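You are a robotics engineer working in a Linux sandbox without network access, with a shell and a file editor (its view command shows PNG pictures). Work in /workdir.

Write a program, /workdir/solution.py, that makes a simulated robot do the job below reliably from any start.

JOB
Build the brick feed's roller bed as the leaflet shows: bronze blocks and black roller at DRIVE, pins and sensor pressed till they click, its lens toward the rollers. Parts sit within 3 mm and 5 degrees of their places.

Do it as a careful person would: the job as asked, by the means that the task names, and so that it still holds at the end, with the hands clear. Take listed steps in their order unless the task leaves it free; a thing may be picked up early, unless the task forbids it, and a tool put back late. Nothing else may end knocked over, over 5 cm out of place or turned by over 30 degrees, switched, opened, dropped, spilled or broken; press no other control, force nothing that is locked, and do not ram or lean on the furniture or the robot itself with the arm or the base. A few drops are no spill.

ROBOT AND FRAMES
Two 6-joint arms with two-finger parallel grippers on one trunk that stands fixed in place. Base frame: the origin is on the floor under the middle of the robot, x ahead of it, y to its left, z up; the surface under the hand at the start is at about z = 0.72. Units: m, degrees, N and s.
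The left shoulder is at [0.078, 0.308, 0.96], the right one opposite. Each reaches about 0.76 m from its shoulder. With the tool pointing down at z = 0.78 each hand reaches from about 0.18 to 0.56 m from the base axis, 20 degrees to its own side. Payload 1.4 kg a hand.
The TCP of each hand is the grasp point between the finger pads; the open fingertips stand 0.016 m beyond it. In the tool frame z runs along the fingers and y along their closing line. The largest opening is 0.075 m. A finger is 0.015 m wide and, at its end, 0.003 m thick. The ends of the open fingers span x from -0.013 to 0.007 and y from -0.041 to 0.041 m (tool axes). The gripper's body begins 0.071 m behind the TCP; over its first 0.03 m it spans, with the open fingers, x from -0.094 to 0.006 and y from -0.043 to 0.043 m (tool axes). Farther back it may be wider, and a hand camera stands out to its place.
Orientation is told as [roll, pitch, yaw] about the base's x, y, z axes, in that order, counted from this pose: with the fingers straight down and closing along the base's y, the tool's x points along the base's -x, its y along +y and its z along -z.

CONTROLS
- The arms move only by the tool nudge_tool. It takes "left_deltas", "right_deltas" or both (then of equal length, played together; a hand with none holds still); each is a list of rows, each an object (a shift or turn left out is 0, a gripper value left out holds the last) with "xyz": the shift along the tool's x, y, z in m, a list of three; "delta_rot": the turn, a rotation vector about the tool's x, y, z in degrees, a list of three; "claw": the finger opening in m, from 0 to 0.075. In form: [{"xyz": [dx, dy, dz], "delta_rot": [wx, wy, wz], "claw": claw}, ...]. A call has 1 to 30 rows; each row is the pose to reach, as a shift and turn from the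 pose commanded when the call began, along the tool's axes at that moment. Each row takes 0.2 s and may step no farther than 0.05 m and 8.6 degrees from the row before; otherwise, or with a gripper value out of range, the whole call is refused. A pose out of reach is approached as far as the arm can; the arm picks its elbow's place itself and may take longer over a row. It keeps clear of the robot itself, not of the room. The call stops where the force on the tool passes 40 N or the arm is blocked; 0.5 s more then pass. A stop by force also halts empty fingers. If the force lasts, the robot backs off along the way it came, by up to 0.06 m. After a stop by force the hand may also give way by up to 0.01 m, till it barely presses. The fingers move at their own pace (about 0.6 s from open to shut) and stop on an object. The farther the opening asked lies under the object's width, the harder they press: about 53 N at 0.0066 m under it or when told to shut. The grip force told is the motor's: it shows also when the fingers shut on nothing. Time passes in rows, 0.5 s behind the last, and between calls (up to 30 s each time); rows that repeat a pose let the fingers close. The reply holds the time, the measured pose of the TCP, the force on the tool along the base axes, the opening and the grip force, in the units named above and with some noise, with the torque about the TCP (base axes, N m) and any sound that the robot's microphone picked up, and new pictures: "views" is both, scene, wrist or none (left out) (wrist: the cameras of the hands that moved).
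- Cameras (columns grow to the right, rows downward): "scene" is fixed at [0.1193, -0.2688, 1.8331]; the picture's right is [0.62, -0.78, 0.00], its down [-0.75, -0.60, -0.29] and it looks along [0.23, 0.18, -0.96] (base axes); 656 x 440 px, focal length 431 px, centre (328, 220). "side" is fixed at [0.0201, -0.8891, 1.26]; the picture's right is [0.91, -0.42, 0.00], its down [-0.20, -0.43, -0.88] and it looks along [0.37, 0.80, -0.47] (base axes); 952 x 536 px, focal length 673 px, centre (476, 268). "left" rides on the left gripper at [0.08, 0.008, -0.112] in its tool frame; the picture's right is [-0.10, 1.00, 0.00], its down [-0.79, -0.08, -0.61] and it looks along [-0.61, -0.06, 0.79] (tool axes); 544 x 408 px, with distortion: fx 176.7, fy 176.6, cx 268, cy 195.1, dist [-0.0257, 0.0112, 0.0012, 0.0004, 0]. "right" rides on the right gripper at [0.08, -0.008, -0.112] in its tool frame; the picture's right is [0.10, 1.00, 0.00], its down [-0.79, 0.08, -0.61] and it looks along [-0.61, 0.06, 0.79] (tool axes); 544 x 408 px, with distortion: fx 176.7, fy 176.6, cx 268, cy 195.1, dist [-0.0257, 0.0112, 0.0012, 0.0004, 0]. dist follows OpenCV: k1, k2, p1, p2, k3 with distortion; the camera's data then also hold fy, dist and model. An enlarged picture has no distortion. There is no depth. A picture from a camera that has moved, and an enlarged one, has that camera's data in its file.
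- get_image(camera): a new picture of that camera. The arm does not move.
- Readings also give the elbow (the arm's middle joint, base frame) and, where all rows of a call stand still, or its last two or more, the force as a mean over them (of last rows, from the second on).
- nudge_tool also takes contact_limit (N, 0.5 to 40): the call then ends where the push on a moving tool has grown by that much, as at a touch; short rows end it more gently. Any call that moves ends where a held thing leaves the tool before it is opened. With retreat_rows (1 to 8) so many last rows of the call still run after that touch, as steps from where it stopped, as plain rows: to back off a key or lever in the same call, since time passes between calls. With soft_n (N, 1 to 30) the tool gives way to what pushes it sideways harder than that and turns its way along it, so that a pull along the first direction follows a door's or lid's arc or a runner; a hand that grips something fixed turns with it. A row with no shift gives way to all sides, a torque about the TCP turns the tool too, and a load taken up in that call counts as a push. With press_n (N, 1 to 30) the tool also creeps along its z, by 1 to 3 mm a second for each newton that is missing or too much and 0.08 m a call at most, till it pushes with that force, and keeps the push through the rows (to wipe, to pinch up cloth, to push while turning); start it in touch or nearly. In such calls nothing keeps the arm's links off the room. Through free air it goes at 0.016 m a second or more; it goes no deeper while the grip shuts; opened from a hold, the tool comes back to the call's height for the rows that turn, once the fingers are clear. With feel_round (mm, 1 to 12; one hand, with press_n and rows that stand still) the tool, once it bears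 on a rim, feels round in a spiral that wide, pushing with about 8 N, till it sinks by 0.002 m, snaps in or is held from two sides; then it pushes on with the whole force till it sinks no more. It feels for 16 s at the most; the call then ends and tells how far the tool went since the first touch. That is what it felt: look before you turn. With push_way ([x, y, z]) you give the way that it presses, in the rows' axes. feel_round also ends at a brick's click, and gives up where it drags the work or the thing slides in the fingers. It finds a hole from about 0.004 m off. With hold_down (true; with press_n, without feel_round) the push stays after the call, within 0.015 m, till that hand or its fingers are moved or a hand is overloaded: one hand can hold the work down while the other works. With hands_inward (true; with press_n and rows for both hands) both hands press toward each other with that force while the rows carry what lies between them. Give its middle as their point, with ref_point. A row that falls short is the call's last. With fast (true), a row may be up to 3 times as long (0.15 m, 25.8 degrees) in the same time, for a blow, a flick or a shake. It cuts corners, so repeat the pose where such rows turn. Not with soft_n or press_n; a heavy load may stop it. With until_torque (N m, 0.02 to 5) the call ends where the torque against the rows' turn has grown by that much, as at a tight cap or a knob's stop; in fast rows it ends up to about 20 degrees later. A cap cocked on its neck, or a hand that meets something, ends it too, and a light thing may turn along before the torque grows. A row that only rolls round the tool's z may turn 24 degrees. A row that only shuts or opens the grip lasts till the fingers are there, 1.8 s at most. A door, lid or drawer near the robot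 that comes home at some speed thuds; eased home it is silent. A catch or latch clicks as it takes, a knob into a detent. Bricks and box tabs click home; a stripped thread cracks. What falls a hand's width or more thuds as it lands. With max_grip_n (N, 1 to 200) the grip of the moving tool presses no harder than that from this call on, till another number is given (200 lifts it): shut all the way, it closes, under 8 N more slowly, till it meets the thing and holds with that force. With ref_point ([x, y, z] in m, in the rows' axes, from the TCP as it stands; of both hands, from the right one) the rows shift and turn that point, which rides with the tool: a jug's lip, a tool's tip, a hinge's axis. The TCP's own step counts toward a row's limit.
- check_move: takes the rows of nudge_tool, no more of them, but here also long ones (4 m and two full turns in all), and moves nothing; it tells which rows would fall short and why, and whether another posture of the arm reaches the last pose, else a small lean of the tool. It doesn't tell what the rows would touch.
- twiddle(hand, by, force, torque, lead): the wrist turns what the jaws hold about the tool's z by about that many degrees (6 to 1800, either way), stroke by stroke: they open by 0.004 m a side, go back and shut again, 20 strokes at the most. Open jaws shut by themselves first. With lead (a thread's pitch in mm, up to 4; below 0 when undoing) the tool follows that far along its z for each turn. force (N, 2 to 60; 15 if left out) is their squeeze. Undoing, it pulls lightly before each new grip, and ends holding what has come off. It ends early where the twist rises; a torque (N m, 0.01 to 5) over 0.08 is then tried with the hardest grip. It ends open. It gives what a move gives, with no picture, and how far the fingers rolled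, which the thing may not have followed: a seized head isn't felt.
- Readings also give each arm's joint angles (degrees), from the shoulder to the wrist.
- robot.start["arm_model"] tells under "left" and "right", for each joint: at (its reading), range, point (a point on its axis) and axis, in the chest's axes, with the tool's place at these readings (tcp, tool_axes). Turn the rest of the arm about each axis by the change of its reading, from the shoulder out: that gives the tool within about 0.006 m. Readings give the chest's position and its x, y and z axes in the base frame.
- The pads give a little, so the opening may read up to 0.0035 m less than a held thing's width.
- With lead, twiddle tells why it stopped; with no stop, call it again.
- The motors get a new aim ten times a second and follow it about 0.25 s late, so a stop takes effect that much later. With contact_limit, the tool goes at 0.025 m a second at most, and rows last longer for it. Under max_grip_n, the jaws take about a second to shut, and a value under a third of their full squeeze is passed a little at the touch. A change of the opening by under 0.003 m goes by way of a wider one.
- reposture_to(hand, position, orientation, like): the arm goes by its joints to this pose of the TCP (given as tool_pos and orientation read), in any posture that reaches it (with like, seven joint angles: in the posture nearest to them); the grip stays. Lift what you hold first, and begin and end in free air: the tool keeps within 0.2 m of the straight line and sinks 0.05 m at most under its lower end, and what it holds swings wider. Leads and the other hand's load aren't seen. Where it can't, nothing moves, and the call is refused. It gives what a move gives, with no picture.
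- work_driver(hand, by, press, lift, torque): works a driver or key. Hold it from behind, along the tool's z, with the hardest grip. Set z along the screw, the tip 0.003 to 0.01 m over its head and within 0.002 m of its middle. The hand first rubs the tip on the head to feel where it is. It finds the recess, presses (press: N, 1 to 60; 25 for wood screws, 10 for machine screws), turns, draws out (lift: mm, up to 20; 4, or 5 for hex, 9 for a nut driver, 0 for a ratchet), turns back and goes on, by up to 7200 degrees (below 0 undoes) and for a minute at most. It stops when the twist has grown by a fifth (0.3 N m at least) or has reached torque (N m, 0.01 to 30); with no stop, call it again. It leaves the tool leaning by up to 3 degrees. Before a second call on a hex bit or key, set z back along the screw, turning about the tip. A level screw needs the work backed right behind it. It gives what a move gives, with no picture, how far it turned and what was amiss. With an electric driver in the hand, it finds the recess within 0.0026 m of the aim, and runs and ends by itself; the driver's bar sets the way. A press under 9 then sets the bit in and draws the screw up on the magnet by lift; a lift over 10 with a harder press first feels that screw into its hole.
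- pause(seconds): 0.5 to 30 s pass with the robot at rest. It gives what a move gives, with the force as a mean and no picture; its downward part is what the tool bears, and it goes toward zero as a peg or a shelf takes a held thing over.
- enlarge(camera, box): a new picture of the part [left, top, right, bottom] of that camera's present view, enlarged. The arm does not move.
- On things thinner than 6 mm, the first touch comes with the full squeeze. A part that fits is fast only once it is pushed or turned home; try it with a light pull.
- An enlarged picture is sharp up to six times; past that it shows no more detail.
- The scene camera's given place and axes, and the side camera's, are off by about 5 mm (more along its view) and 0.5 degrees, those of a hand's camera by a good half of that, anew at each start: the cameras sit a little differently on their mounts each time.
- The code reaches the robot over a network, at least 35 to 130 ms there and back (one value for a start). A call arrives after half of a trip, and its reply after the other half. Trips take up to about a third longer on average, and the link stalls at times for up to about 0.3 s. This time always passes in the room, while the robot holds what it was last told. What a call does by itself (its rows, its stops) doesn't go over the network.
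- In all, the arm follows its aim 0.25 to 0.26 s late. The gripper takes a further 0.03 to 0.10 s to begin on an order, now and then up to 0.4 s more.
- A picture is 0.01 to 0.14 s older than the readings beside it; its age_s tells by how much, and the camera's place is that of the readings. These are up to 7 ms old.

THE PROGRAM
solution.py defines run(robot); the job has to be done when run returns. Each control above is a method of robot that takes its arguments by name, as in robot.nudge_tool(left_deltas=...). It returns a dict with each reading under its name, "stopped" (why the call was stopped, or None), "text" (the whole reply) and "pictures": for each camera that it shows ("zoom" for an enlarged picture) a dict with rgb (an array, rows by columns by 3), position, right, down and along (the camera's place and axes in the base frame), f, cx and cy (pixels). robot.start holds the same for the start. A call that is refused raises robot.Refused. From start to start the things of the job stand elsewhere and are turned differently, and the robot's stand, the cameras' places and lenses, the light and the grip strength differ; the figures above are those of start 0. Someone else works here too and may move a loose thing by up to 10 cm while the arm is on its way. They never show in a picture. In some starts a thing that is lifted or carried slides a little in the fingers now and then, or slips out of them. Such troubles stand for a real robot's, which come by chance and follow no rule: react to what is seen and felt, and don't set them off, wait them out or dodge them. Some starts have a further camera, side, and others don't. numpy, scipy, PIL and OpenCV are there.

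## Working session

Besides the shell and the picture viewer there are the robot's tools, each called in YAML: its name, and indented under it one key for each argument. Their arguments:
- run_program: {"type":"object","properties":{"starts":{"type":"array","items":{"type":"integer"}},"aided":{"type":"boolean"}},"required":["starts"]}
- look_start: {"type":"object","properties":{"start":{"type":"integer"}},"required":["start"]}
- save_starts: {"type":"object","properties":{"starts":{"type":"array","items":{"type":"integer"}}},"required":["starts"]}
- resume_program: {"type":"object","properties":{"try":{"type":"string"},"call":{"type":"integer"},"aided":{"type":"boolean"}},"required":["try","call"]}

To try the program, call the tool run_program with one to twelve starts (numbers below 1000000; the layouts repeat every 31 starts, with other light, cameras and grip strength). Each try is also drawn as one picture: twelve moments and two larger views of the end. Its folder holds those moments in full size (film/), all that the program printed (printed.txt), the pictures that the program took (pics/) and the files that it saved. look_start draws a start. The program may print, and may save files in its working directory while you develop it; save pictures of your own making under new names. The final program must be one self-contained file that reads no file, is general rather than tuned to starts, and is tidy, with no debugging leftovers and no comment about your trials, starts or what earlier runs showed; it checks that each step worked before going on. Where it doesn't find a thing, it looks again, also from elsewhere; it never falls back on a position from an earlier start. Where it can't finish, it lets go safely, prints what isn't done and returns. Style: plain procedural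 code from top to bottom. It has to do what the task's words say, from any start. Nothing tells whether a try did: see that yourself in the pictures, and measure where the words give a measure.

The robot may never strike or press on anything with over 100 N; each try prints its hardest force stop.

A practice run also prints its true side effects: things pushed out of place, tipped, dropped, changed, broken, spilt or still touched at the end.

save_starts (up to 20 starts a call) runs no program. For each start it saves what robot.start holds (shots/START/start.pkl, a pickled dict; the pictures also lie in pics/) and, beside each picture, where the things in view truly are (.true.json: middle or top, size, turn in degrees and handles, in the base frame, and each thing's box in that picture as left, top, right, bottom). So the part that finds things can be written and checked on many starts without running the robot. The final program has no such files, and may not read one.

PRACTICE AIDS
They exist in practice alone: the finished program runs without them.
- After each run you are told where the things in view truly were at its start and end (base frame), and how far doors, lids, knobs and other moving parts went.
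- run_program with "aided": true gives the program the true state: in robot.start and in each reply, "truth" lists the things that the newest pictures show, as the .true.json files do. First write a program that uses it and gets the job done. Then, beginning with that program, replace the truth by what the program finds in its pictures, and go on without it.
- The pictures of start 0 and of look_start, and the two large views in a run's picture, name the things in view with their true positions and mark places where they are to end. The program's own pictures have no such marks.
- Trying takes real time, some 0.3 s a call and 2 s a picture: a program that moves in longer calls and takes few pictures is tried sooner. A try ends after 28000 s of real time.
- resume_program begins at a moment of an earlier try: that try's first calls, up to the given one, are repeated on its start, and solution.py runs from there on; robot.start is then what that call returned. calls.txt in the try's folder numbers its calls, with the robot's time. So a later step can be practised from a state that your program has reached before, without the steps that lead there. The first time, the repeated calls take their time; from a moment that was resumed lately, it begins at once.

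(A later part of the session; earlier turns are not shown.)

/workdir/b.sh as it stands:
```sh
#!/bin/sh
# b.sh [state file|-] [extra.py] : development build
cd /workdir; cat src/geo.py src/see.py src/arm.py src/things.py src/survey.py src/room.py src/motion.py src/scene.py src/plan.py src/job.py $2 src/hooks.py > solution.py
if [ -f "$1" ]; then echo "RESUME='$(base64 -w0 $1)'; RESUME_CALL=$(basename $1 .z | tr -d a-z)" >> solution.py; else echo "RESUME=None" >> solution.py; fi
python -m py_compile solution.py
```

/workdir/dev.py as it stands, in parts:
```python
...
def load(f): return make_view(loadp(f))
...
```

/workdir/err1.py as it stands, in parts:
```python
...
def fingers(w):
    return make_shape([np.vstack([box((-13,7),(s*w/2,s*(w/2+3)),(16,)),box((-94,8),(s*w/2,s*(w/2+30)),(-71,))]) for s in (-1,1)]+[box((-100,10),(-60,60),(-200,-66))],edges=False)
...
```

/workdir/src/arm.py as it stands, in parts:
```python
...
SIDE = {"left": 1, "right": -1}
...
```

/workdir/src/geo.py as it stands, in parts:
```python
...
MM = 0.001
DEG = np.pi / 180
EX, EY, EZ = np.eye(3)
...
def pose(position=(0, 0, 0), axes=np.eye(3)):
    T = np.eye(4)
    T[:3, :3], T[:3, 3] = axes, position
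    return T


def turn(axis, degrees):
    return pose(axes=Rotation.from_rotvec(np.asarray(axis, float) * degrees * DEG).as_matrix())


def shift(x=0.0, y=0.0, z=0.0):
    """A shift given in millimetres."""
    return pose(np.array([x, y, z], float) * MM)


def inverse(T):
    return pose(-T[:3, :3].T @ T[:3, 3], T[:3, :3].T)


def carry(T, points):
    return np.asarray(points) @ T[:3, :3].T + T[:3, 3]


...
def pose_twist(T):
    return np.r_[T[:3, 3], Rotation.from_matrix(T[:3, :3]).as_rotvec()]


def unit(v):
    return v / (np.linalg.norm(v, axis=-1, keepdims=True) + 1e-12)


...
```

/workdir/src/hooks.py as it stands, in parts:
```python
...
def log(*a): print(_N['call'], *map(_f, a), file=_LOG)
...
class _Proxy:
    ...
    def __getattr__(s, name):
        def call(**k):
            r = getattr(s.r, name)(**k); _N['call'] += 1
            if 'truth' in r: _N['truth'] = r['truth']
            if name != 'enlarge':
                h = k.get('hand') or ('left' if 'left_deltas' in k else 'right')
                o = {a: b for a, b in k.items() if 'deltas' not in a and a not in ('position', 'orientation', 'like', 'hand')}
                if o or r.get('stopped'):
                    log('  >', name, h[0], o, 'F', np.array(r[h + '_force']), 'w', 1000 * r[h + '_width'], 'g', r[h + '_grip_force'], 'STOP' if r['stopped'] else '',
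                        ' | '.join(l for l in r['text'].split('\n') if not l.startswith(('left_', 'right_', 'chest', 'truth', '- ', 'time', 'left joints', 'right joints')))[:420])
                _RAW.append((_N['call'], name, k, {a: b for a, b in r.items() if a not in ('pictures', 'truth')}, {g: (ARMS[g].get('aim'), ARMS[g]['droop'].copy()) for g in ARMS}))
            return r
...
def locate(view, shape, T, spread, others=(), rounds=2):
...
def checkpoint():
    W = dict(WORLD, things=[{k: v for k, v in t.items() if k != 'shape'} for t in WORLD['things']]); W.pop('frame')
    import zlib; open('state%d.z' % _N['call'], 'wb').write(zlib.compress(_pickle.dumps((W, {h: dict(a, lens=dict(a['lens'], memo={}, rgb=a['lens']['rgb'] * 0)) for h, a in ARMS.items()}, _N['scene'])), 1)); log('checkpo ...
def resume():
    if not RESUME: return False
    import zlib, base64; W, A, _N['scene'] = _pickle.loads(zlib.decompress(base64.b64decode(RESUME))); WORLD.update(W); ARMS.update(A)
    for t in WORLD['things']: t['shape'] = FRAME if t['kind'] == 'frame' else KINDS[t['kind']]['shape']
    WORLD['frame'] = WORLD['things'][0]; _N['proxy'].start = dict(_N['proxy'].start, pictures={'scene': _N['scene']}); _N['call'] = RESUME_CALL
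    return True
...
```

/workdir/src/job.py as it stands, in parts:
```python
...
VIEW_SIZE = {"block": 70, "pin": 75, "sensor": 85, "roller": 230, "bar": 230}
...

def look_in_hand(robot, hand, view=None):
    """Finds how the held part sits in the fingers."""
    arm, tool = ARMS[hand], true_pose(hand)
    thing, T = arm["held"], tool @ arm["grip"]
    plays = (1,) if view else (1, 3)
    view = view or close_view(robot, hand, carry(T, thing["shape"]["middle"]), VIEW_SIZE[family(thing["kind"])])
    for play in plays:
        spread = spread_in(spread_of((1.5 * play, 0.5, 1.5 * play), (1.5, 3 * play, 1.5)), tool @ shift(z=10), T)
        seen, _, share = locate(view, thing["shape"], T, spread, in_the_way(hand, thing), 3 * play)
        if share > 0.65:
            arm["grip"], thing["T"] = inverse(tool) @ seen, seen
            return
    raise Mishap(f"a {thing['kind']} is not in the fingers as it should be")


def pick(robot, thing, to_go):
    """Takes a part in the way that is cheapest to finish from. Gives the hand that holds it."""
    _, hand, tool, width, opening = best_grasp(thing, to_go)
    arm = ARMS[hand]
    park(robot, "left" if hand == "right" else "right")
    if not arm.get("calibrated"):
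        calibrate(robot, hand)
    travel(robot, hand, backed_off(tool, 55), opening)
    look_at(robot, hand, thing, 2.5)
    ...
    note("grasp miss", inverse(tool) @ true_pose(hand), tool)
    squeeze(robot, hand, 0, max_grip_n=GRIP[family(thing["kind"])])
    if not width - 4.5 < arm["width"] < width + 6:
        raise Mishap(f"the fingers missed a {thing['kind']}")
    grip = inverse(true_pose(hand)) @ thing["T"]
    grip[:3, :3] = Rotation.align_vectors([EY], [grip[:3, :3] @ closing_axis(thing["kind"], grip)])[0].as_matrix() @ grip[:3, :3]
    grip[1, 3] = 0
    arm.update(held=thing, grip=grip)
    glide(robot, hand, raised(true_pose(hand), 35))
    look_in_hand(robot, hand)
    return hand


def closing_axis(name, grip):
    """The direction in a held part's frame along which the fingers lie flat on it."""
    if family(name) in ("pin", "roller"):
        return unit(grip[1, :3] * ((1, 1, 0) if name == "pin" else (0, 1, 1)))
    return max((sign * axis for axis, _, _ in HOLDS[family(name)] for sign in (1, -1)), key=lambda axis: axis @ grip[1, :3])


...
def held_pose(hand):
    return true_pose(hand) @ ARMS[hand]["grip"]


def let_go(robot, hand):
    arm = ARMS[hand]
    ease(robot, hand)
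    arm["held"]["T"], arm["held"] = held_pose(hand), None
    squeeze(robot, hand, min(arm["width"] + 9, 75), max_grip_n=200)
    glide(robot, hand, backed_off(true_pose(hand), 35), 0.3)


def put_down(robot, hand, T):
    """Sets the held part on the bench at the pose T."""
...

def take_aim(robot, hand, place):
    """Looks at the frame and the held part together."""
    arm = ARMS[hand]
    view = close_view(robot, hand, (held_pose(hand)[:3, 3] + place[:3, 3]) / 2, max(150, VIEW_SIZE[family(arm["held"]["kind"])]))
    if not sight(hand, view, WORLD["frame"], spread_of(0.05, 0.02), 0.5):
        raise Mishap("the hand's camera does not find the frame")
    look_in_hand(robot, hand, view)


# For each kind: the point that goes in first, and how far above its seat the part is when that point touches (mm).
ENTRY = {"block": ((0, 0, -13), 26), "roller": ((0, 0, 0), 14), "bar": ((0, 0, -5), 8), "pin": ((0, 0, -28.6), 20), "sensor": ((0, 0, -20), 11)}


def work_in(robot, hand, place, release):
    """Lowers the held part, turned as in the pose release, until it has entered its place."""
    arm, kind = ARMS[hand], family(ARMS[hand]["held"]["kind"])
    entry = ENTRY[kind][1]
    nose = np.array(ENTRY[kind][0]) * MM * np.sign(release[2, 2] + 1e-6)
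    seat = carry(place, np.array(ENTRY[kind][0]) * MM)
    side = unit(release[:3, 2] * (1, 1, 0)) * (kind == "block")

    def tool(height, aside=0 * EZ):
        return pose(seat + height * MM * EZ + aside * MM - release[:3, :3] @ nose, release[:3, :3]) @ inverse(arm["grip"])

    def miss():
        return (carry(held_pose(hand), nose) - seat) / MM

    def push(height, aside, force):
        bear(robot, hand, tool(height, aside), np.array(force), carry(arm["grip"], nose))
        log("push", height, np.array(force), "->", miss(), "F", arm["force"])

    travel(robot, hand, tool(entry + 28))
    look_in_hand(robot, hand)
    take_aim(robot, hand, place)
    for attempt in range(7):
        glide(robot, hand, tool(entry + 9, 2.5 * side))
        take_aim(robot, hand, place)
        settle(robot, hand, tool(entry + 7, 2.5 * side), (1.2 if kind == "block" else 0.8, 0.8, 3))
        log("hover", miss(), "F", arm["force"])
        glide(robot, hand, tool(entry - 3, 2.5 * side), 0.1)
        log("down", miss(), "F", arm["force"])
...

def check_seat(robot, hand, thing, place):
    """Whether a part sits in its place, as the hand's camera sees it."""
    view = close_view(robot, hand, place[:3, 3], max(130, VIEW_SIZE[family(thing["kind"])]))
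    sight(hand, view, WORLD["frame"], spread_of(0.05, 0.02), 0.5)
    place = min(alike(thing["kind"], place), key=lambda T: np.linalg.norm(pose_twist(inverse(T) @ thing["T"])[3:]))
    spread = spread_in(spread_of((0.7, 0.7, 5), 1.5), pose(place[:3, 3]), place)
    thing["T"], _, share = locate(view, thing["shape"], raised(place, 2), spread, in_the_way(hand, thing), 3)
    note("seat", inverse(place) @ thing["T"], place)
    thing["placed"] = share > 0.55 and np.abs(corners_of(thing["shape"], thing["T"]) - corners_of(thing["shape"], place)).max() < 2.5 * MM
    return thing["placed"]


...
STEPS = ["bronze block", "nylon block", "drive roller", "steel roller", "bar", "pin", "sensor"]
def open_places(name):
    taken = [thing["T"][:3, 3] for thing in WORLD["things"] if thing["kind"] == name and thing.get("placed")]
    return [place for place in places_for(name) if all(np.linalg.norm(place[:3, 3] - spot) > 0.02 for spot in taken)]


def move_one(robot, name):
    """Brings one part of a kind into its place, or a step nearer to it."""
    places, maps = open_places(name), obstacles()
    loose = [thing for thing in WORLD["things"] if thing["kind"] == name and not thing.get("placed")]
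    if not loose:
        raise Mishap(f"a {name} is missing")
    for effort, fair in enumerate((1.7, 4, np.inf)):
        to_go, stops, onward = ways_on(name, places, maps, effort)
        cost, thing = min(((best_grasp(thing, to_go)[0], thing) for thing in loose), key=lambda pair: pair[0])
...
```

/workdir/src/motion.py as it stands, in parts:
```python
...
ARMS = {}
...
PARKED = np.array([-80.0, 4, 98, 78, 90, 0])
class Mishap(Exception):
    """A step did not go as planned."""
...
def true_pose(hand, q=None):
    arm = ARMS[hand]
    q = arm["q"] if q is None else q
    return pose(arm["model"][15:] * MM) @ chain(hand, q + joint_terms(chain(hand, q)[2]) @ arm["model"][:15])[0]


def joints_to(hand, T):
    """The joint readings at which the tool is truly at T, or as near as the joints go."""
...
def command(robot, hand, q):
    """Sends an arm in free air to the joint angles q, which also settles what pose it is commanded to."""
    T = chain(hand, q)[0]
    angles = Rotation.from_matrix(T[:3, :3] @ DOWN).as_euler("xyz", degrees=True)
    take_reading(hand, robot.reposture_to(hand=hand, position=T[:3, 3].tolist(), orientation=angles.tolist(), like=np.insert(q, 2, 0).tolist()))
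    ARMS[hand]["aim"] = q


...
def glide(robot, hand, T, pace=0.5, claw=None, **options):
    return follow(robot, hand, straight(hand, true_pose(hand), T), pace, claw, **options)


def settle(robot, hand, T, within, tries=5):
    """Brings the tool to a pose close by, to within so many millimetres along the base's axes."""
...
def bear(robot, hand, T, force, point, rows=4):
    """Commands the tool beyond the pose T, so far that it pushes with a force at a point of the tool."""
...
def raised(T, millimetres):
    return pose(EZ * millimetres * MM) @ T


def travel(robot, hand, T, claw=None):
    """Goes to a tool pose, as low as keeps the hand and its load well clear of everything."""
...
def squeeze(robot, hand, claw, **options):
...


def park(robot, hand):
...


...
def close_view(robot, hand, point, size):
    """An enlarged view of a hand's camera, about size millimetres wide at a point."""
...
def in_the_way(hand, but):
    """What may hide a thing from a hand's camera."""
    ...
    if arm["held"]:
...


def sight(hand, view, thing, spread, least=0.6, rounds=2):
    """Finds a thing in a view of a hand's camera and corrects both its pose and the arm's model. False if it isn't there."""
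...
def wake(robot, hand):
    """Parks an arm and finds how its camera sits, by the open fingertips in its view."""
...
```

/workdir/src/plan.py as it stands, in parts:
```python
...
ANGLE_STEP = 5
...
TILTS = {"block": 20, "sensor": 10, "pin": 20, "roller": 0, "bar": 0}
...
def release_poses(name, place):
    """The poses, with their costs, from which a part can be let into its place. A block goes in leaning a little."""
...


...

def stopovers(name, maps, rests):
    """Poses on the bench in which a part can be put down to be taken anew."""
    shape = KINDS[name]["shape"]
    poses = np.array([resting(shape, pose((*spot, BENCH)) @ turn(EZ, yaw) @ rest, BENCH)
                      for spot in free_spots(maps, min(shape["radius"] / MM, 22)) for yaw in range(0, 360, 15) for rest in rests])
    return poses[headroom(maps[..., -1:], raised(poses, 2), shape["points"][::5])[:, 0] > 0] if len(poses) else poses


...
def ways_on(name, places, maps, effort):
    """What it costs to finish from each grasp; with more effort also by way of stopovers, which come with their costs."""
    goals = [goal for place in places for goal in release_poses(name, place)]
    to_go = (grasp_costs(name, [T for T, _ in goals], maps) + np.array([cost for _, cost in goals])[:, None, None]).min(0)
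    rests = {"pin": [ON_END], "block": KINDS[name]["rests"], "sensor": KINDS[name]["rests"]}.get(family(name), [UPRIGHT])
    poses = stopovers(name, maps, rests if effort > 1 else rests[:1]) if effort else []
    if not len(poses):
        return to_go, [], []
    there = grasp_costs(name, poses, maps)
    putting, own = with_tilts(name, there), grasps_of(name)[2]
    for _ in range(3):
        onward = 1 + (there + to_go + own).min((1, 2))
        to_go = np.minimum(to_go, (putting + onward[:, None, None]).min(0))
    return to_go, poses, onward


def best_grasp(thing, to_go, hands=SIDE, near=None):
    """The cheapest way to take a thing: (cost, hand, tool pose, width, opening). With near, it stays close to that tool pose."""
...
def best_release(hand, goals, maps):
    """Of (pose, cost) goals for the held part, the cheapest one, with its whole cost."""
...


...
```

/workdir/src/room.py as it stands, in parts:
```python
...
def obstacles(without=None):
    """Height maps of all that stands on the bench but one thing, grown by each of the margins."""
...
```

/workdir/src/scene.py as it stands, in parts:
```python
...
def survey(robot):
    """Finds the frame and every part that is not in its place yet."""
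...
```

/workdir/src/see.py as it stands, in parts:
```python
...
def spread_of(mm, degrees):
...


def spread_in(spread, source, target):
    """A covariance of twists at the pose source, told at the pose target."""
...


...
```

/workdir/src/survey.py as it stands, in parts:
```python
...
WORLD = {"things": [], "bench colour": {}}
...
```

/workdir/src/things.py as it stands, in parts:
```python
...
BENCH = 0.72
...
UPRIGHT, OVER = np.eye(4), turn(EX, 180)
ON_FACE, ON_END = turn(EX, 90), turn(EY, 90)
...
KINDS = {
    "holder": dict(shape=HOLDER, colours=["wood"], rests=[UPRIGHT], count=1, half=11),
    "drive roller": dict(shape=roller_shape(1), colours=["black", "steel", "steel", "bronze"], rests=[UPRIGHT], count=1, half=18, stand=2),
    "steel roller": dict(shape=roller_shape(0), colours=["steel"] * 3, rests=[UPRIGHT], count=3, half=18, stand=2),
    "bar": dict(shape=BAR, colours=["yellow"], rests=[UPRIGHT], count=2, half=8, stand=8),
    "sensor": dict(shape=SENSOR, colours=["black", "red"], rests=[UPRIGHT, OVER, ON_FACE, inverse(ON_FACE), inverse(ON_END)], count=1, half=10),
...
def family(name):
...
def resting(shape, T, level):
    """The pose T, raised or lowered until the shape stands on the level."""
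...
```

View /workdir/start0/pics/000_side.png

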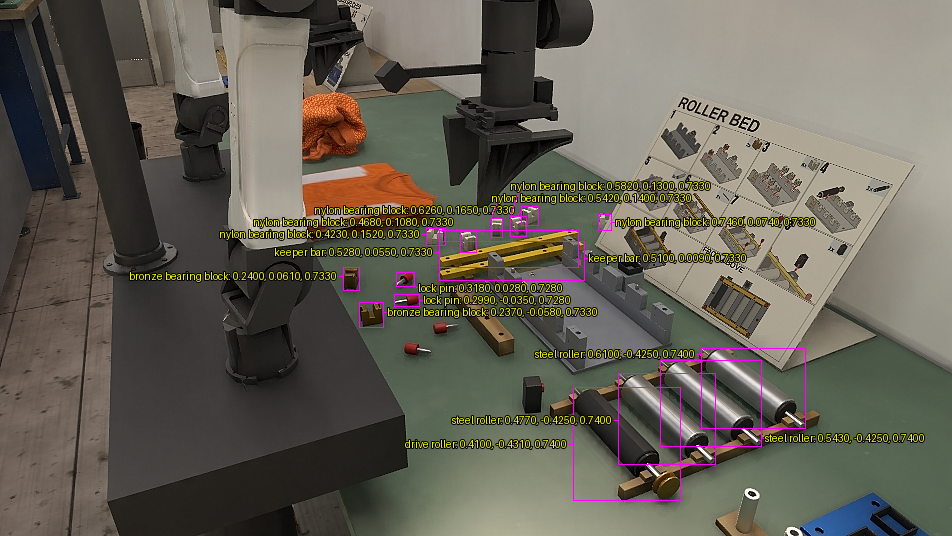

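```bash
cd /workdir; grep -v "  >" runs/012_start5/log.txt | grep -v "  see" | cut -c1-170 | sed -n 1,90p; ls runs/012_start5 | head -100 | tr '\n' ' '; cat mont.py
```

```text
20 PLAN bronze block 0.27 0 [359.   23.5 732.7]
34 grasp miss [-0.2 -0.4  1.3  0.   0.1  0.1]
37 PUT right 0.26 [-70.   90.   59.8  -4.7  -4.7  89.9] q [ 30.4  51.5  72.3  44.3  83.7 -60. ]
43 hover [-2.7  0.2 32.8] F [-0.8 -0.3 -0.6]
44 down [-1.2 -0.4 26.8] F [-1.3  0.   3.3]
45 push 21 [ 0.5  0.1 -0.5] -> [ 1.6  0.4 18.7] F [-2.3 -1.5 -1.2]
46 push 15.91 [-0. -0. -1.] -> [ 1.3  0.6 18. ] F [2.  1.3 2.7]
47 in at [ 0.8  1.7 15. ]
51 seat [ 0.2  1.6 -1.9  0.2  0.1 -0.1]
51 checkpoint
51 PLAN bronze block 0.48 0 [366.4 106.6 732.6]
59 grasp miss [ 1.4  1.1  1.2  0.4 -0.3  0.1]
62 PUT right 0.42 [ 70.   90.   59.8   4.7  -4.7 -89.9] q [ 26.   57.2  73.4   1.2 108.9  17.2]
72 hover [-3.7 -0.9 31.5] F [-0.8 -0.2 -1.5]
73 down [-1.1  0.6 25.4] F [-2.3 -0.7  1.3]
74 push 21 [ 0.5 -0.1 -0.5] -> [ 2.1 -0.4 21.1] F [-2.5 -0.5 -0.5]
75 push 15.91 [-0. -0. -1.] -> [ 1.6  1.2 16.9] F [ 1.  -0.4  1.8]
76 in at [ 1.7 -0.2 16.9]
80 seat [ 0.4 -0.2 -0.1  0.2  0.4  0.1]
80 checkpoint
80 PLAN nylon block 0.52 0 [493.6 112.5 733.1]
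88 grasp miss [-0.7 -0.4 -0.6 -0.2  0.1 -0.1]
91 PUT right 0.42 [ 70.  -30.   59.8   4.7   4.7  89.9] q [12.4 49.8 87.2 -5.5 97.8  8.4]
97 hover [ 3.1  0.1 34.3] F [-1.4 -0.6  0.9]
98 down [ 4.2 -0.6 25.3] F [-0.6 -0.3  1.3]
99 push 21 [-0.5  0.  -0.5] -> [ 5.   1.1 25. ] F [-0.7  0.7  3.2]
100 push 21 [-1.  -0.2 -1. ] -> [ 5.2 -0.6 24.6] F [ 0.6 -0.2  3.6]
101 push 21 [-1.5  0.1 -1.5] -> [ 4.4  1.5 24.1] F [0.9 0.1 4.2]
102 stuck at [ 5.7 -0.  25.7]
105 hover [ 2.7  0.1 31.4] F [ 0.1  0.3 -0.4]
106 down [ 3.6  0.1 26.8] F [-0.6 -0.3  1.4]
107 push 21 [-0.5 -0.  -0.5] -> [ 1.3  1.2 24.1] F [ 0.6 -0.2  2.5]
108 push 21 [-0.9 -0.3 -1. ] -> [ 1.6 -0.5 24. ] F [0.5 1.  4. ]
109 push 21 [-1.5  0.2 -1.5] -> [ 1.   2.3 23.6] F [-0.2 -0.3  4.4]
110 stuck at [ 2.6  0.6 25.5]
113 hover [ 1.4 -0.1 30.8] F [ 0.3  0.  -2. ]
114 down [ 4.2  0.9 29.6] F [ 0.  -0.3  0.7]
115 push 21 [-0.5 -0.1 -0.5] -> [ 0.3  0.6 24. ] F [-0.2 -0.4  3.7]
116 push 21 [-1.  -0.3 -1. ] -> [ 0.3  0.1 23.7] F [ 0.7 -0.6  2.7]
117 push 21 [-1.5 -0.  -1.5] -> [-0.3  2.1 23.6] F [0.2 0.1 3. ]
118 stuck at [ 1.2  0.5 25.4]
122 hover [ 3.4  0.3 34. ] F [-0.5  0.6 -1.2]
123 down [ 3.9  0.4 26.9] F [-0.3  0.7  0.7]
124 push 21 [-0.5 -0.  -0.5] -> [ 2.2  0.3 24.4] F [0.  0.4 1.9]
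125 push 21 [-1.  -0.1 -1. ] -> [ 2.1  0.8 24. ] F [ 0.8 -0.7  3.3]
126 push 21 [-1.5 -0.3 -1.5] -> [ 1.9  0.4 23.4] F [-0.2 -0.6  3.6]
127 stuck at [ 3.3  0.1 25.4]
130 hover [ 1.7  0.3 32.4] F [-0.6 -0.1 -0.3]
131 down [ 3.3  0.  27. ] F [-1.2 -0.2 -0.2]
132 push 21 [-0.5  0.  -0.5] -> [ 1.8  1.5 24.2] F [ 0.1 -0.8  1.8]
133 push 21 [-0.9 -0.4 -1. ] -> [ 2.  -0.7 24. ] F [-1.1  0.2  3. ]
134 push 21 [-1.5  0.3 -1.5] -> [ 1.4  2.5 23.5] F [-0.7 -0.5  3.4]
135 stuck at [ 2.9  0.9 25.4]
138 hover [ 3.2  0.7 33.2] F [ 0.   0.6 -1. ]
139 down [ 4.5  0.8 28.5] F [0.2 0.9 0.7]
140 push 21 [-0.5 -0.1 -0.5] -> [ 1.   1.2 23.8] F [-0.3  0.1  1.9]
141 push 21 [-0.9 -0.4 -1. ] -> [ 1.2 -0.1 23.6] F [0.2 0.1 3.2]
142 push 21 [-1.5  0.  -1.5] -> [ 0.5  2.7 23.2] F [0.3 0.1 3.6]
143 stuck at [ 1.9  1.3 25.3]
146 hover [ 1.6 -0.2 32. ] F [-0.6  0.4 -2. ]
147 down [ 3.4 -0.  27.5] F [-0.1 -0.6  0.6]
148 push 21 [-0.5  0.  -0.5] -> [ 2.9  0.7 24.1] F [ 0.8 -0.2  2.4]
149 push 21 [-1.  -0.1 -1. ] -> [ 3.2 -0.4 24. ] F [ 1.2 -0.2  2.8]
150 push 21 [-1.5  0.1 -1.5] -> [ 2.4  1.6 23.5] F [-0.5 -0.5  4.7]
151 stuck at [ 4.   0.5 25.4]
151 MISHAP a part does not go in
151 Traceback (most recent call last):
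  File "solution.py", line 1480, in run
    move_one(robot, name)
    ~~~~~~~~^^^^^^^^^^^^^
  File "solution.py", line 1456, in move_one
    work_in(robot, hand, place, release)
    ~~~~~~~^^^^^^^^^^^^^^^^^^^^^^^^^^^^^
  File "solution.py", line 1391, in work_in
    raise Mishap("a part does not go in")
<run_path>.Mishap: a part does not go in

During handling of the above exception, another exception occurred:

Traceback (most recent call last):
  File "solution.py", line 1546, in run
    try: _run(_N['proxy'])
         ~~~~^^^^^^^^^^^^^
  File "solution.py", line 1487, in run
    recover(robot)
    ~~~~~~~^^^^^^^
  File "solution.py", line 1465, in recover
    raise SystemExit
SystemExit

calls.txt film film.png log.txt o0003_1_tips.jpg o0007_2_tips.jpg o0022_3_frame.jpg o0024_4_frame.jpg o0026_5_frame.jpg o0028_6_frame.jpg o0030_7_block.jpg o0032_8_block.jpg o0037_9_block.jpg o0039_0_block.jpg o0040_1_frame.jpg o0040_2_block.jpg o0042_3_frame.jpg o0042_4_block.jpg o0047_5_frame.jpg o0047_6_block.jpg o0051_7_frame.jpg o0051_8_block.jpg o0053_9_block.jpg o0055_0_block.jpg o0062_1_block.jpg o0064_2_block.jpg o0065_3_frame.jpg o0065_4_block.jpg o0067_5_frame.jpg o0067_6_block.jpg o0076_7_frame.jpg o0076_8_block.jpg o0080_0_block.jpg o0080_9_frame.jpg o0082_1_block.jpg o0084_2_block.jpg o0091_3_block.jpg o0093_4_block.jpg o0094_5_frame.jpg o0094_6_block.jpg o0096_7_frame.jpg o0096_8_block.jpg o0102_0_block.jpg o0102_9_frame.jpg o0104_1_frame.jpg o0104_2_block.jpg o0110_3_frame.jpg o0110_4_block.jpg o0112_5_frame.jpg o0112_6_block.jpg o0118_7_frame.jpg o0118_8_block.jpg o0120_0_block.jpg o0120_9_frame.jpg o0127_1_frame.jpg o0127_2_block.jpg o0129_3_frame.jpg o0129_4_block.jpg o0135_5_frame.jpg o0135_6_block.jpg o0137_7_frame.jpg o0137_8_block.jpg o0143_0_block.jpg o0143_9_frame.jpg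 o0145_1_frame.jpg o0145_2_block.jpg o0151_3_frame.jpg o0151_4_block.jpg pics printed.txt raw.pkl solution.py state51.z state80.z import sys,cv2,numpy as np
def mont(files,out,cols=3,scale=1.0):
    ims=[cv2.imread(f) if isinstance(f,str) else f for f in files]
    h=max(i.shape[0] for i in ims); w=max(i.shape[1] for i in ims)
    o=[]
    for f,i in zip(files,ims):
        c=np.zeros((h,w,3),np.uint8); c[:i.shape[0],:i.shape[1]]=i
        if isinstance(f,str): cv2.putText(c,f.split('/')[-1][:-4],(4,14),0,0.5,(0,255,255),1)
        o.append(c)
    while len(o)%cols: o.append(o[0]*0)
    m=np.vstack([np.hstack(o[k:k+cols]) for k in range(0,len(o),cols)])
    if scale!=1: m=cv2.resize(m,None,fx=scale,fy=scale,interpolation=cv2.INTER_AREA if scale<1 else cv2.INTER_CUBIC)
    cv2.imwrite(out,m)
if __name__=='__main__':
    mont(sys.argv[4:],sys.argv[1],int(sys.argv[2]),float(sys.argv[3]))
```

```bash
cd /workdir; R=runs/012_start5; python mont.py pics/a.png 3 1 $R/o0096_8_block.jpg $R/o0102_0_block.jpg $R/o0118_8_block.jpg $R/o0118_7_frame.jpg $R/o0076_8_block.jpg $R/o0080_0_block.jpg
```

```text
(no output)
```

View /workdir/pics/a.png

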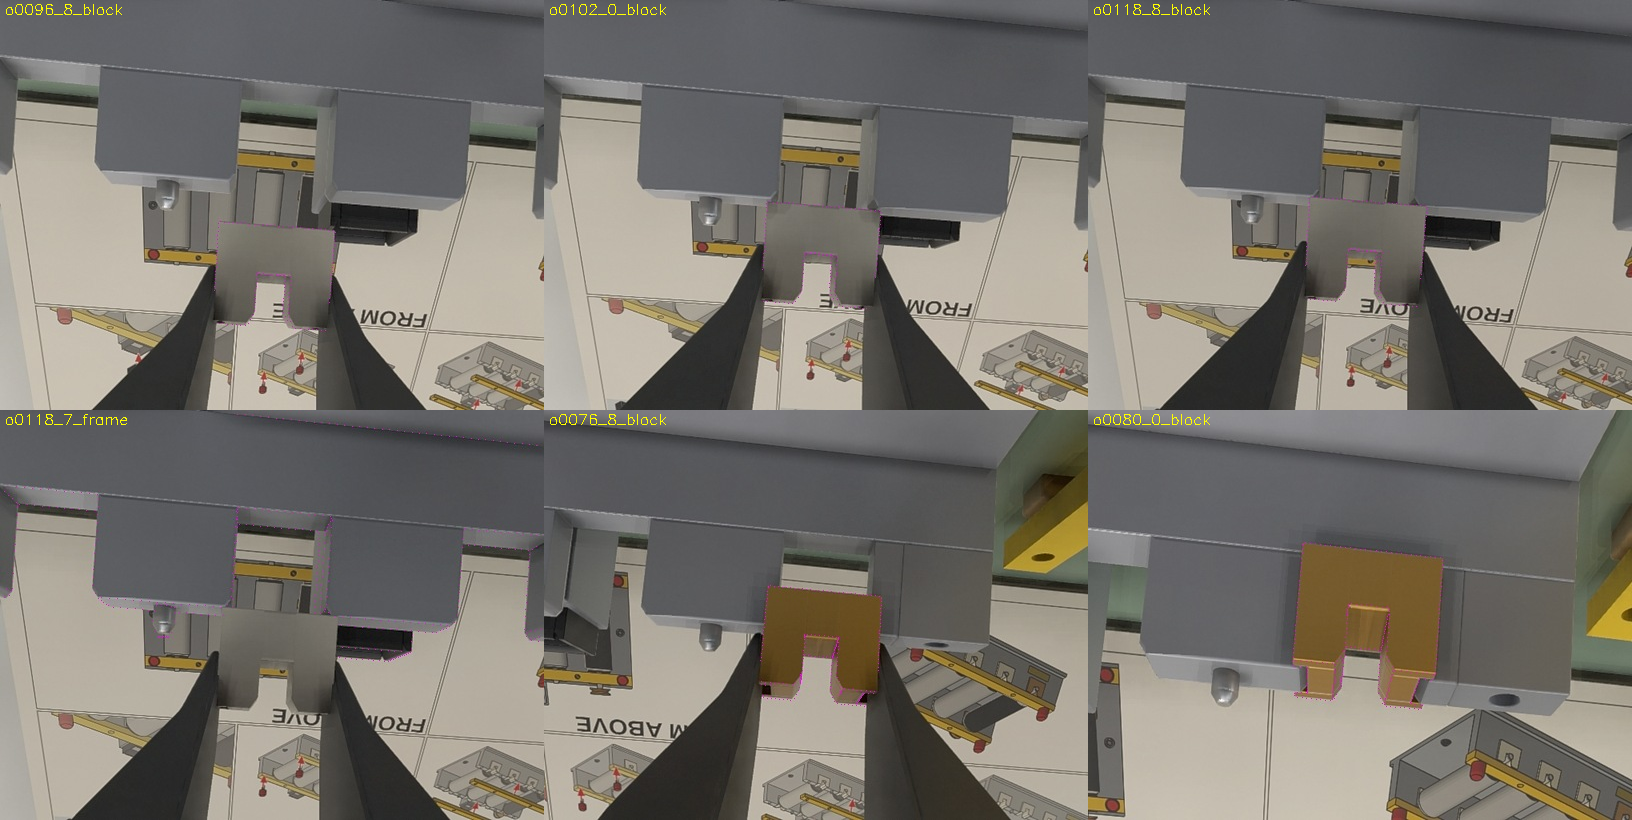

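```bash
cd /workdir; python - <<'EOF'
s=open('src/job.py').read()
a=s.index('def look_in_hand'); b=s.index('def pick(')
s=s[:a]+'''def look_in_hand(robot, hand, view=None):
    """Finds how the held part sits in the fingers. False if it can't be made out."""
    arm, tool = ARMS[hand], true_pose(hand)
    thing = arm["held"]
    tries = [(1, 0)] if view else [(1, 0), (3, 0)] + [(3, swing) for swing in (20, -20, 45, -45)]
    view = view or close_view(robot, hand, carry(tool @ arm["grip"], thing["shape"]["middle"]), VIEW_SIZE[family(thing["kind"])])
    for play, swing in tries:
        T = tool @ shift(z=10) @ turn(EY, swing) @ shift(z=-10) @ arm["grip"]
        spread = spread_in(spread_of((1.5 * play, 0.5, 1.5 * play), (1.5, 3 * play, 1.5)), tool @ shift(z=10), T)
        seen, _, share = locate(view, thing["shape"], T, spread, in_the_way(hand, thing), 3 * play)
        if share > 0.65:
            arm["grip"], thing["T"] = inverse(tool) @ seen, seen
            return True
    return False


def check_hold(robot, hand):
    if not look_in_hand(robot, hand):
        raise Mishap(f"a {ARMS[hand]['held']['kind']} is not in the fingers as it should be")


'''+s[b:]
s=s.replace('''    glide(robot, hand, raised(true_pose(hand), 35))
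    look_in_hand(robot, hand)
''','''    glide(robot, hand, raised(true_pose(hand), 35))
    check_hold(robot, hand)
''')
a=s.index('def take_aim'); b=s.index('def check_seat')
s=s[:a]+'''def take_aim(robot, hand, place):
    """Looks at the frame and the held part together."""
    arm = ARMS[hand]
    view = close_view(robot, hand, (held_pose(hand)[:3, 3] + place[:3, 3]) / 2, max(150, VIEW_SIZE[family(arm["held"]["kind"])]))
    if not sight(hand, view, WORLD["frame"], spread_of(0.05, 0.02), 0.5):
        raise Mishap("the hand's camera does not find the frame")
    if not look_in_hand(robot, hand, view):
        check_hold(robot, hand)


# For each kind: how far below its middle the part goes in first, how far to each side, and how far it then has to sink (mm).
ENTRY = {"block": (13, 0, 26), "roller": (0, 70, 14), "bar": (5, 60, 8), "pin": (28.6, 0, 20), "sensor": (20, 0, 11)}


def try_in(robot, hand, place, release, aim_off):
    """Lowers the held part, turned as in the pose release, and slides it about. True if it has entered its place."""
    arm, kind = ARMS[hand], family(ARMS[hand]["held"]["kind"])
    below, span, entry = ENTRY[kind]
    nose, seat = -below * MM * EZ * np.sign(release[2, 2] + 1e-6), carry(place, -below * MM * EZ)
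    side = unit(release[:3, 2] * (1, 1, 0)) * (kind == "block")

    def tool(height, aside=0 * EZ):
        return pose(seat + height * MM * EZ + aside * MM - release[:3, :3] @ nose, release[:3, :3]) @ inverse(arm["grip"])

    def miss():
        return (carry(held_pose(hand), nose) - seat) / MM

    def entered():
        return miss()[2] + span * abs(held_pose(hand)[2, 0]) < entry - 4

    def push(height, aside, force):
        bear(robot, hand, tool(height, aside), force, carry(arm["grip"], nose))
        log("push", height, np.array(force), "->", miss(), "F", arm["force"])

    if np.linalg.norm(miss()) > entry + 12 or np.linalg.norm(pose_twist(inverse(held_pose(hand)) @ release)[3:]) > 30 * DEG:
        travel(robot, hand, tool(entry + 25))
        take_aim(robot, hand, place)
    glide(robot, hand, tool(entry + 9, aim_off + 3 * side))
    take_aim(robot, hand, place)
    settle(robot, hand, tool(entry + 6, aim_off + 3 * side), (1.2 if kind == "block" else 0.8, 0.8, 3))
    log("hover", miss(), "F", arm["force"], "turn", pose_twist(held_pose(hand) @ inverse(release))[3:] / DEG)
    glide(robot, hand, tool(entry - 3, aim_off + 3 * side), 0.1)
    log("down", miss(), "F", arm["force"])
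    way = 0 * EZ
    for step in range(4):
        if step or kind == "block":
            way = unit((miss() - aim_off) * (1, 1, 0) + 5 * side)
            push(entry - 1.5, aim_off, -(0.7 + 0.7 * step) * way - 0.3 * EZ)
        push(entry - 6, aim_off, -0.4 * way - EZ)
        if entered():
            break
    if entered():
        push(max((carry(release, nose) - seat)[2] / MM - 3, 0), miss() * (1, 1, 0), -EZ)
    take_aim(robot, hand, place)
    log("in at" if entered() else "stuck at", miss(), "turn", pose_twist(held_pose(hand) @ inverse(release))[3:] / DEG)
    if entered() and kind in ("pin", "sensor"):
        for force in (3, 6, 10, 14, 18, 23):
            push(miss()[2], miss() * (1, 1, 0), -force * EZ)
        push(miss()[2], miss() * (1, 1, 0), -EZ)
        take_aim(robot, hand, place)
        log("pressed at", miss())
    return entered()


def work_in(robot, hand, place, maps):
    """Works the held part into its place, in a new way each time it sticks."""
    name = ARMS[hand]["held"]["kind"]
    goals = release_poses(name, place)
    for aim_off in ((0, 0), (0, 0), (1.5, 0), (-1.5, 0), (0, 1.5), (0, -1.5), (2.5, 0), (-2.5, 0)):
        k, cost = best_release(hand, goals, maps)
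        if not np.isfinite(cost):
            break
        release = goals[k][0]
        log("PUT", hand, cost, inverse(WORLD["frame"]["T"]) @ release, "q", joints_to(hand, release @ inverse(ARMS[hand]["grip"])))
        if try_in(robot, hand, place, release, np.r_[aim_off, 0]):
            return
        goals[k] = (release, goals[k][1] + 0.15)
    raise Mishap(f"a {name} does not go in")


'''+s[b:]
a=s.index('def move_one')
s=s[:a]+'''def best_stopover(hand, stops, onward, maps):
    """Of the stopovers with their costs, the cheapest one for the held part: its pose and whole cost."""
    arm = ARMS[hand]
    name, shape = arm["held"]["kind"], arm["held"]["shape"]
    axis = closing_axis(name, arm["grip"])
    square = pose(axes=Rotation.align_vectors([EY], [axis])[0].as_matrix()) if family(name) in ("pin", "roller") else np.eye(4)
    tilts = range(-TILTS[family(name)], TILTS[family(name)] + 1, ANGLE_STEP)
    ways = [(T @ square @ turn(axis, tilt), cost + abs(tilt) / 50) for T, cost in zip(stops, onward) if np.isfinite(cost) for tilt in tilts]
    if not ways:
        return None, np.inf
    k, cost = best_release(hand, [(raised(T, 1), cost) for T, cost in ways], maps)
    return resting(shape, ways[k][0], BENCH), cost


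def move_one(robot, name):
    """Brings one part of a kind into its place, or a step nearer to it."""
    places, maps = open_places(name), obstacles()
    loose = [thing for thing in WORLD["things"] if thing["kind"] == name and not thing.get("placed")]
    if not loose:
        raise Mishap(f"a {name} is missing")
    for effort, fair in enumerate((1.7, 4, np.inf)):
        to_go, stops, onward = ways_on(name, places, maps, effort)
        cost, thing = min(((best_grasp(thing, to_go)[0], thing) for thing in loose), key=lambda pair: pair[0])
        if cost < fair:
            break
    else:
        raise Mishap(f"no way to take a {name}")
    log("PLAN", name, cost, effort, thing["T"][:3, 3] * 1000)
    hand = pick(robot, thing, to_go)
    maps = obstacles(thing)
    direct, place = min(((best_release(hand, release_poses(name, place), maps)[1], place) for place in places), key=lambda pair: pair[0])
    if direct > 1.3:
        if not len(stops):
            _, stops, onward = ways_on(name, places, maps, 2)
        stop, roundabout = best_stopover(hand, stops, onward, maps)
        log("direct", direct, "roundabout", roundabout)
        if roundabout < direct:
            return put_down(robot, hand, stop)
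    work_in(robot, hand, place, maps)
    let_go(robot, hand)
    if not check_seat(robot, hand, thing, place):
        raise Mishap(f"a {name} is not seated")


def free_hand(robot, hand):
    """Gets a hand empty and clear of everything after a mishap."""
    arm = ARMS[hand]
    if arm["width"] < 4:
        arm["held"] = None
    if not arm["held"]:
        squeeze(robot, hand, min(arm["width"] + 5, 75), max_grip_n=200)
    glide(robot, hand, raised(true_pose(hand), 35), 0.3, contact_limit=30)
    command(robot, hand, arm["q"] + arm["droop"])
    if arm["held"]:
        name, maps = arm["held"]["kind"], obstacles(arm["held"])
        stops = stopovers(name, maps, rests_of(name))
        stop, cost = best_stopover(hand, stops, np.where(stops[:, 2, 2] > 0.9, 0, 1), maps)
        if not np.isfinite(cost):
            raise Mishap(f"nowhere to put a {name} down")
        put_down(robot, hand, stop)


def recover(robot):
    for hand, arm in ARMS.items():
        if arm["held"] or np.abs(arm["q"] - PARKED).max() > 6:
            free_hand(robot, hand)
    survey(robot)


def run(robot):
    if not resume():
        for hand in SIDE:
            wake(robot, hand)
        survey(robot)
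    for name in dev_steps(STEPS):
        mishaps = 0
        while open_places(name) and mishaps < 3:
            try:
                move_one(robot, name)
                checkpoint()
            except Mishap as mishap:
                log("MISHAP", mishap)
                mishaps += 1
                if "no way" in str(mishap) or "missing" in str(mishap):
                    break
                recover(robot)
    for hand in SIDE:
        park(robot, hand)
'''
open('src/job.py','w').write(s)
s=open('src/plan.py').read()
s=s.replace('''    rests = {"pin": [ON_END], "block": KINDS[name]["rests"], "sensor": KINDS[name]["rests"]}.get(family(name), [UPRIGHT])
    poses = stopovers(name, maps, rests if effort > 1 else rests[:1]) if effort else []
''','''    poses = stopovers(name, maps, rests_of(name)[:None if effort > 1 else 1]) if effort else []
''').replace('''def stopovers(''','''def rests_of(name):
    """The ways in which a kind of part is put down."""
    return [ON_END] if name == "pin" else KINDS[name]["rests"]


def stopovers(''')
open('src/plan.py','w').write(s)
s=open('src/hooks.py').read()
s=s.replace("if o or r.get('stopped'):","if o or r.get('stopped') or any(w in r['text'] for w in ('click', 'thud', 'crack', 'sound', 'heard')):")
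s+='''def dev_steps(steps): return DEV_STEPS(steps) if 'DEV_STEPS' in globals() else steps
'''
open('src/hooks.py','w').write(s)
EOF
python - <<'EOF'
import pickle
for s in [0,1,2,4,5,6,7,8,9,11,13,16]:
    d=pickle.load(open(f'/workdir/shots/{s}/start.pkl','rb')); F=pickle.load(open(f'/tmp/th{s}.pkl','rb'))[1]; print(s,d['right_tool_pos'],F[:2,3].round(3))
EOF
cat runs/012_start5/printed.txt | head -20; head -5 runs/012_start5/calls.txt
```

```text
0 [0.3106, -0.2433, 0.9926] [ 0.52 -0.16]
1 [0.3239, -0.0847, 0.9622] [ 0.52 -0.01]
2 [0.2698, -0.4505, 0.9961] [ 0.57 -0.06]
4 [0.294, -0.1578, 1.0004] [ 0.57 -0.11]
5 [0.2941, -0.1574, 1.013] [ 0.57 -0.16]
6 [0.2716, -0.4486, 0.9887] [ 0.57 -0.06]
7 [0.3227, -0.2258, 0.9619] [ 0.52 -0.21]
8 [0.2964, -0.1514, 1.0256] [ 0.52 -0.11]
9 [0.2851, -0.4295, 0.9591] [ 0.52 -0.01]
11 [0.3193, -0.0956, 0.9624] [ 0.57 -0.06]
13 [0.2857, -0.1738, 0.9972] [ 0.52 -0.16]
16 [0.3101, -0.2423, 0.962] [ 0.52 -0.21]
crash
1 1.1 s reposture_to
2 2.5 s nudge_tool
3 2.6 s enlarge
4 7.8 s nudge_tool
5 9.0 s reposture_to
```

```bash
cd /workdir; cat > x.py <<'EOF'


def DEV_STEPS(steps):
    p = _N['proxy'].start['right_tool_pos']
    if any(abs(p[1] - y) < 0.0003 and abs(p[2] - z) < 0.002 for y, z in ((-0.1574, 1.013), (-0.2258, 0.9619), (-0.4295, 0.9591), (-0.4505, 0.9961))): return steps[:4]
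    return ['sensor', 'bar', 'pin']
EOF
./b.sh - x.py
```

```text
(no output)
```

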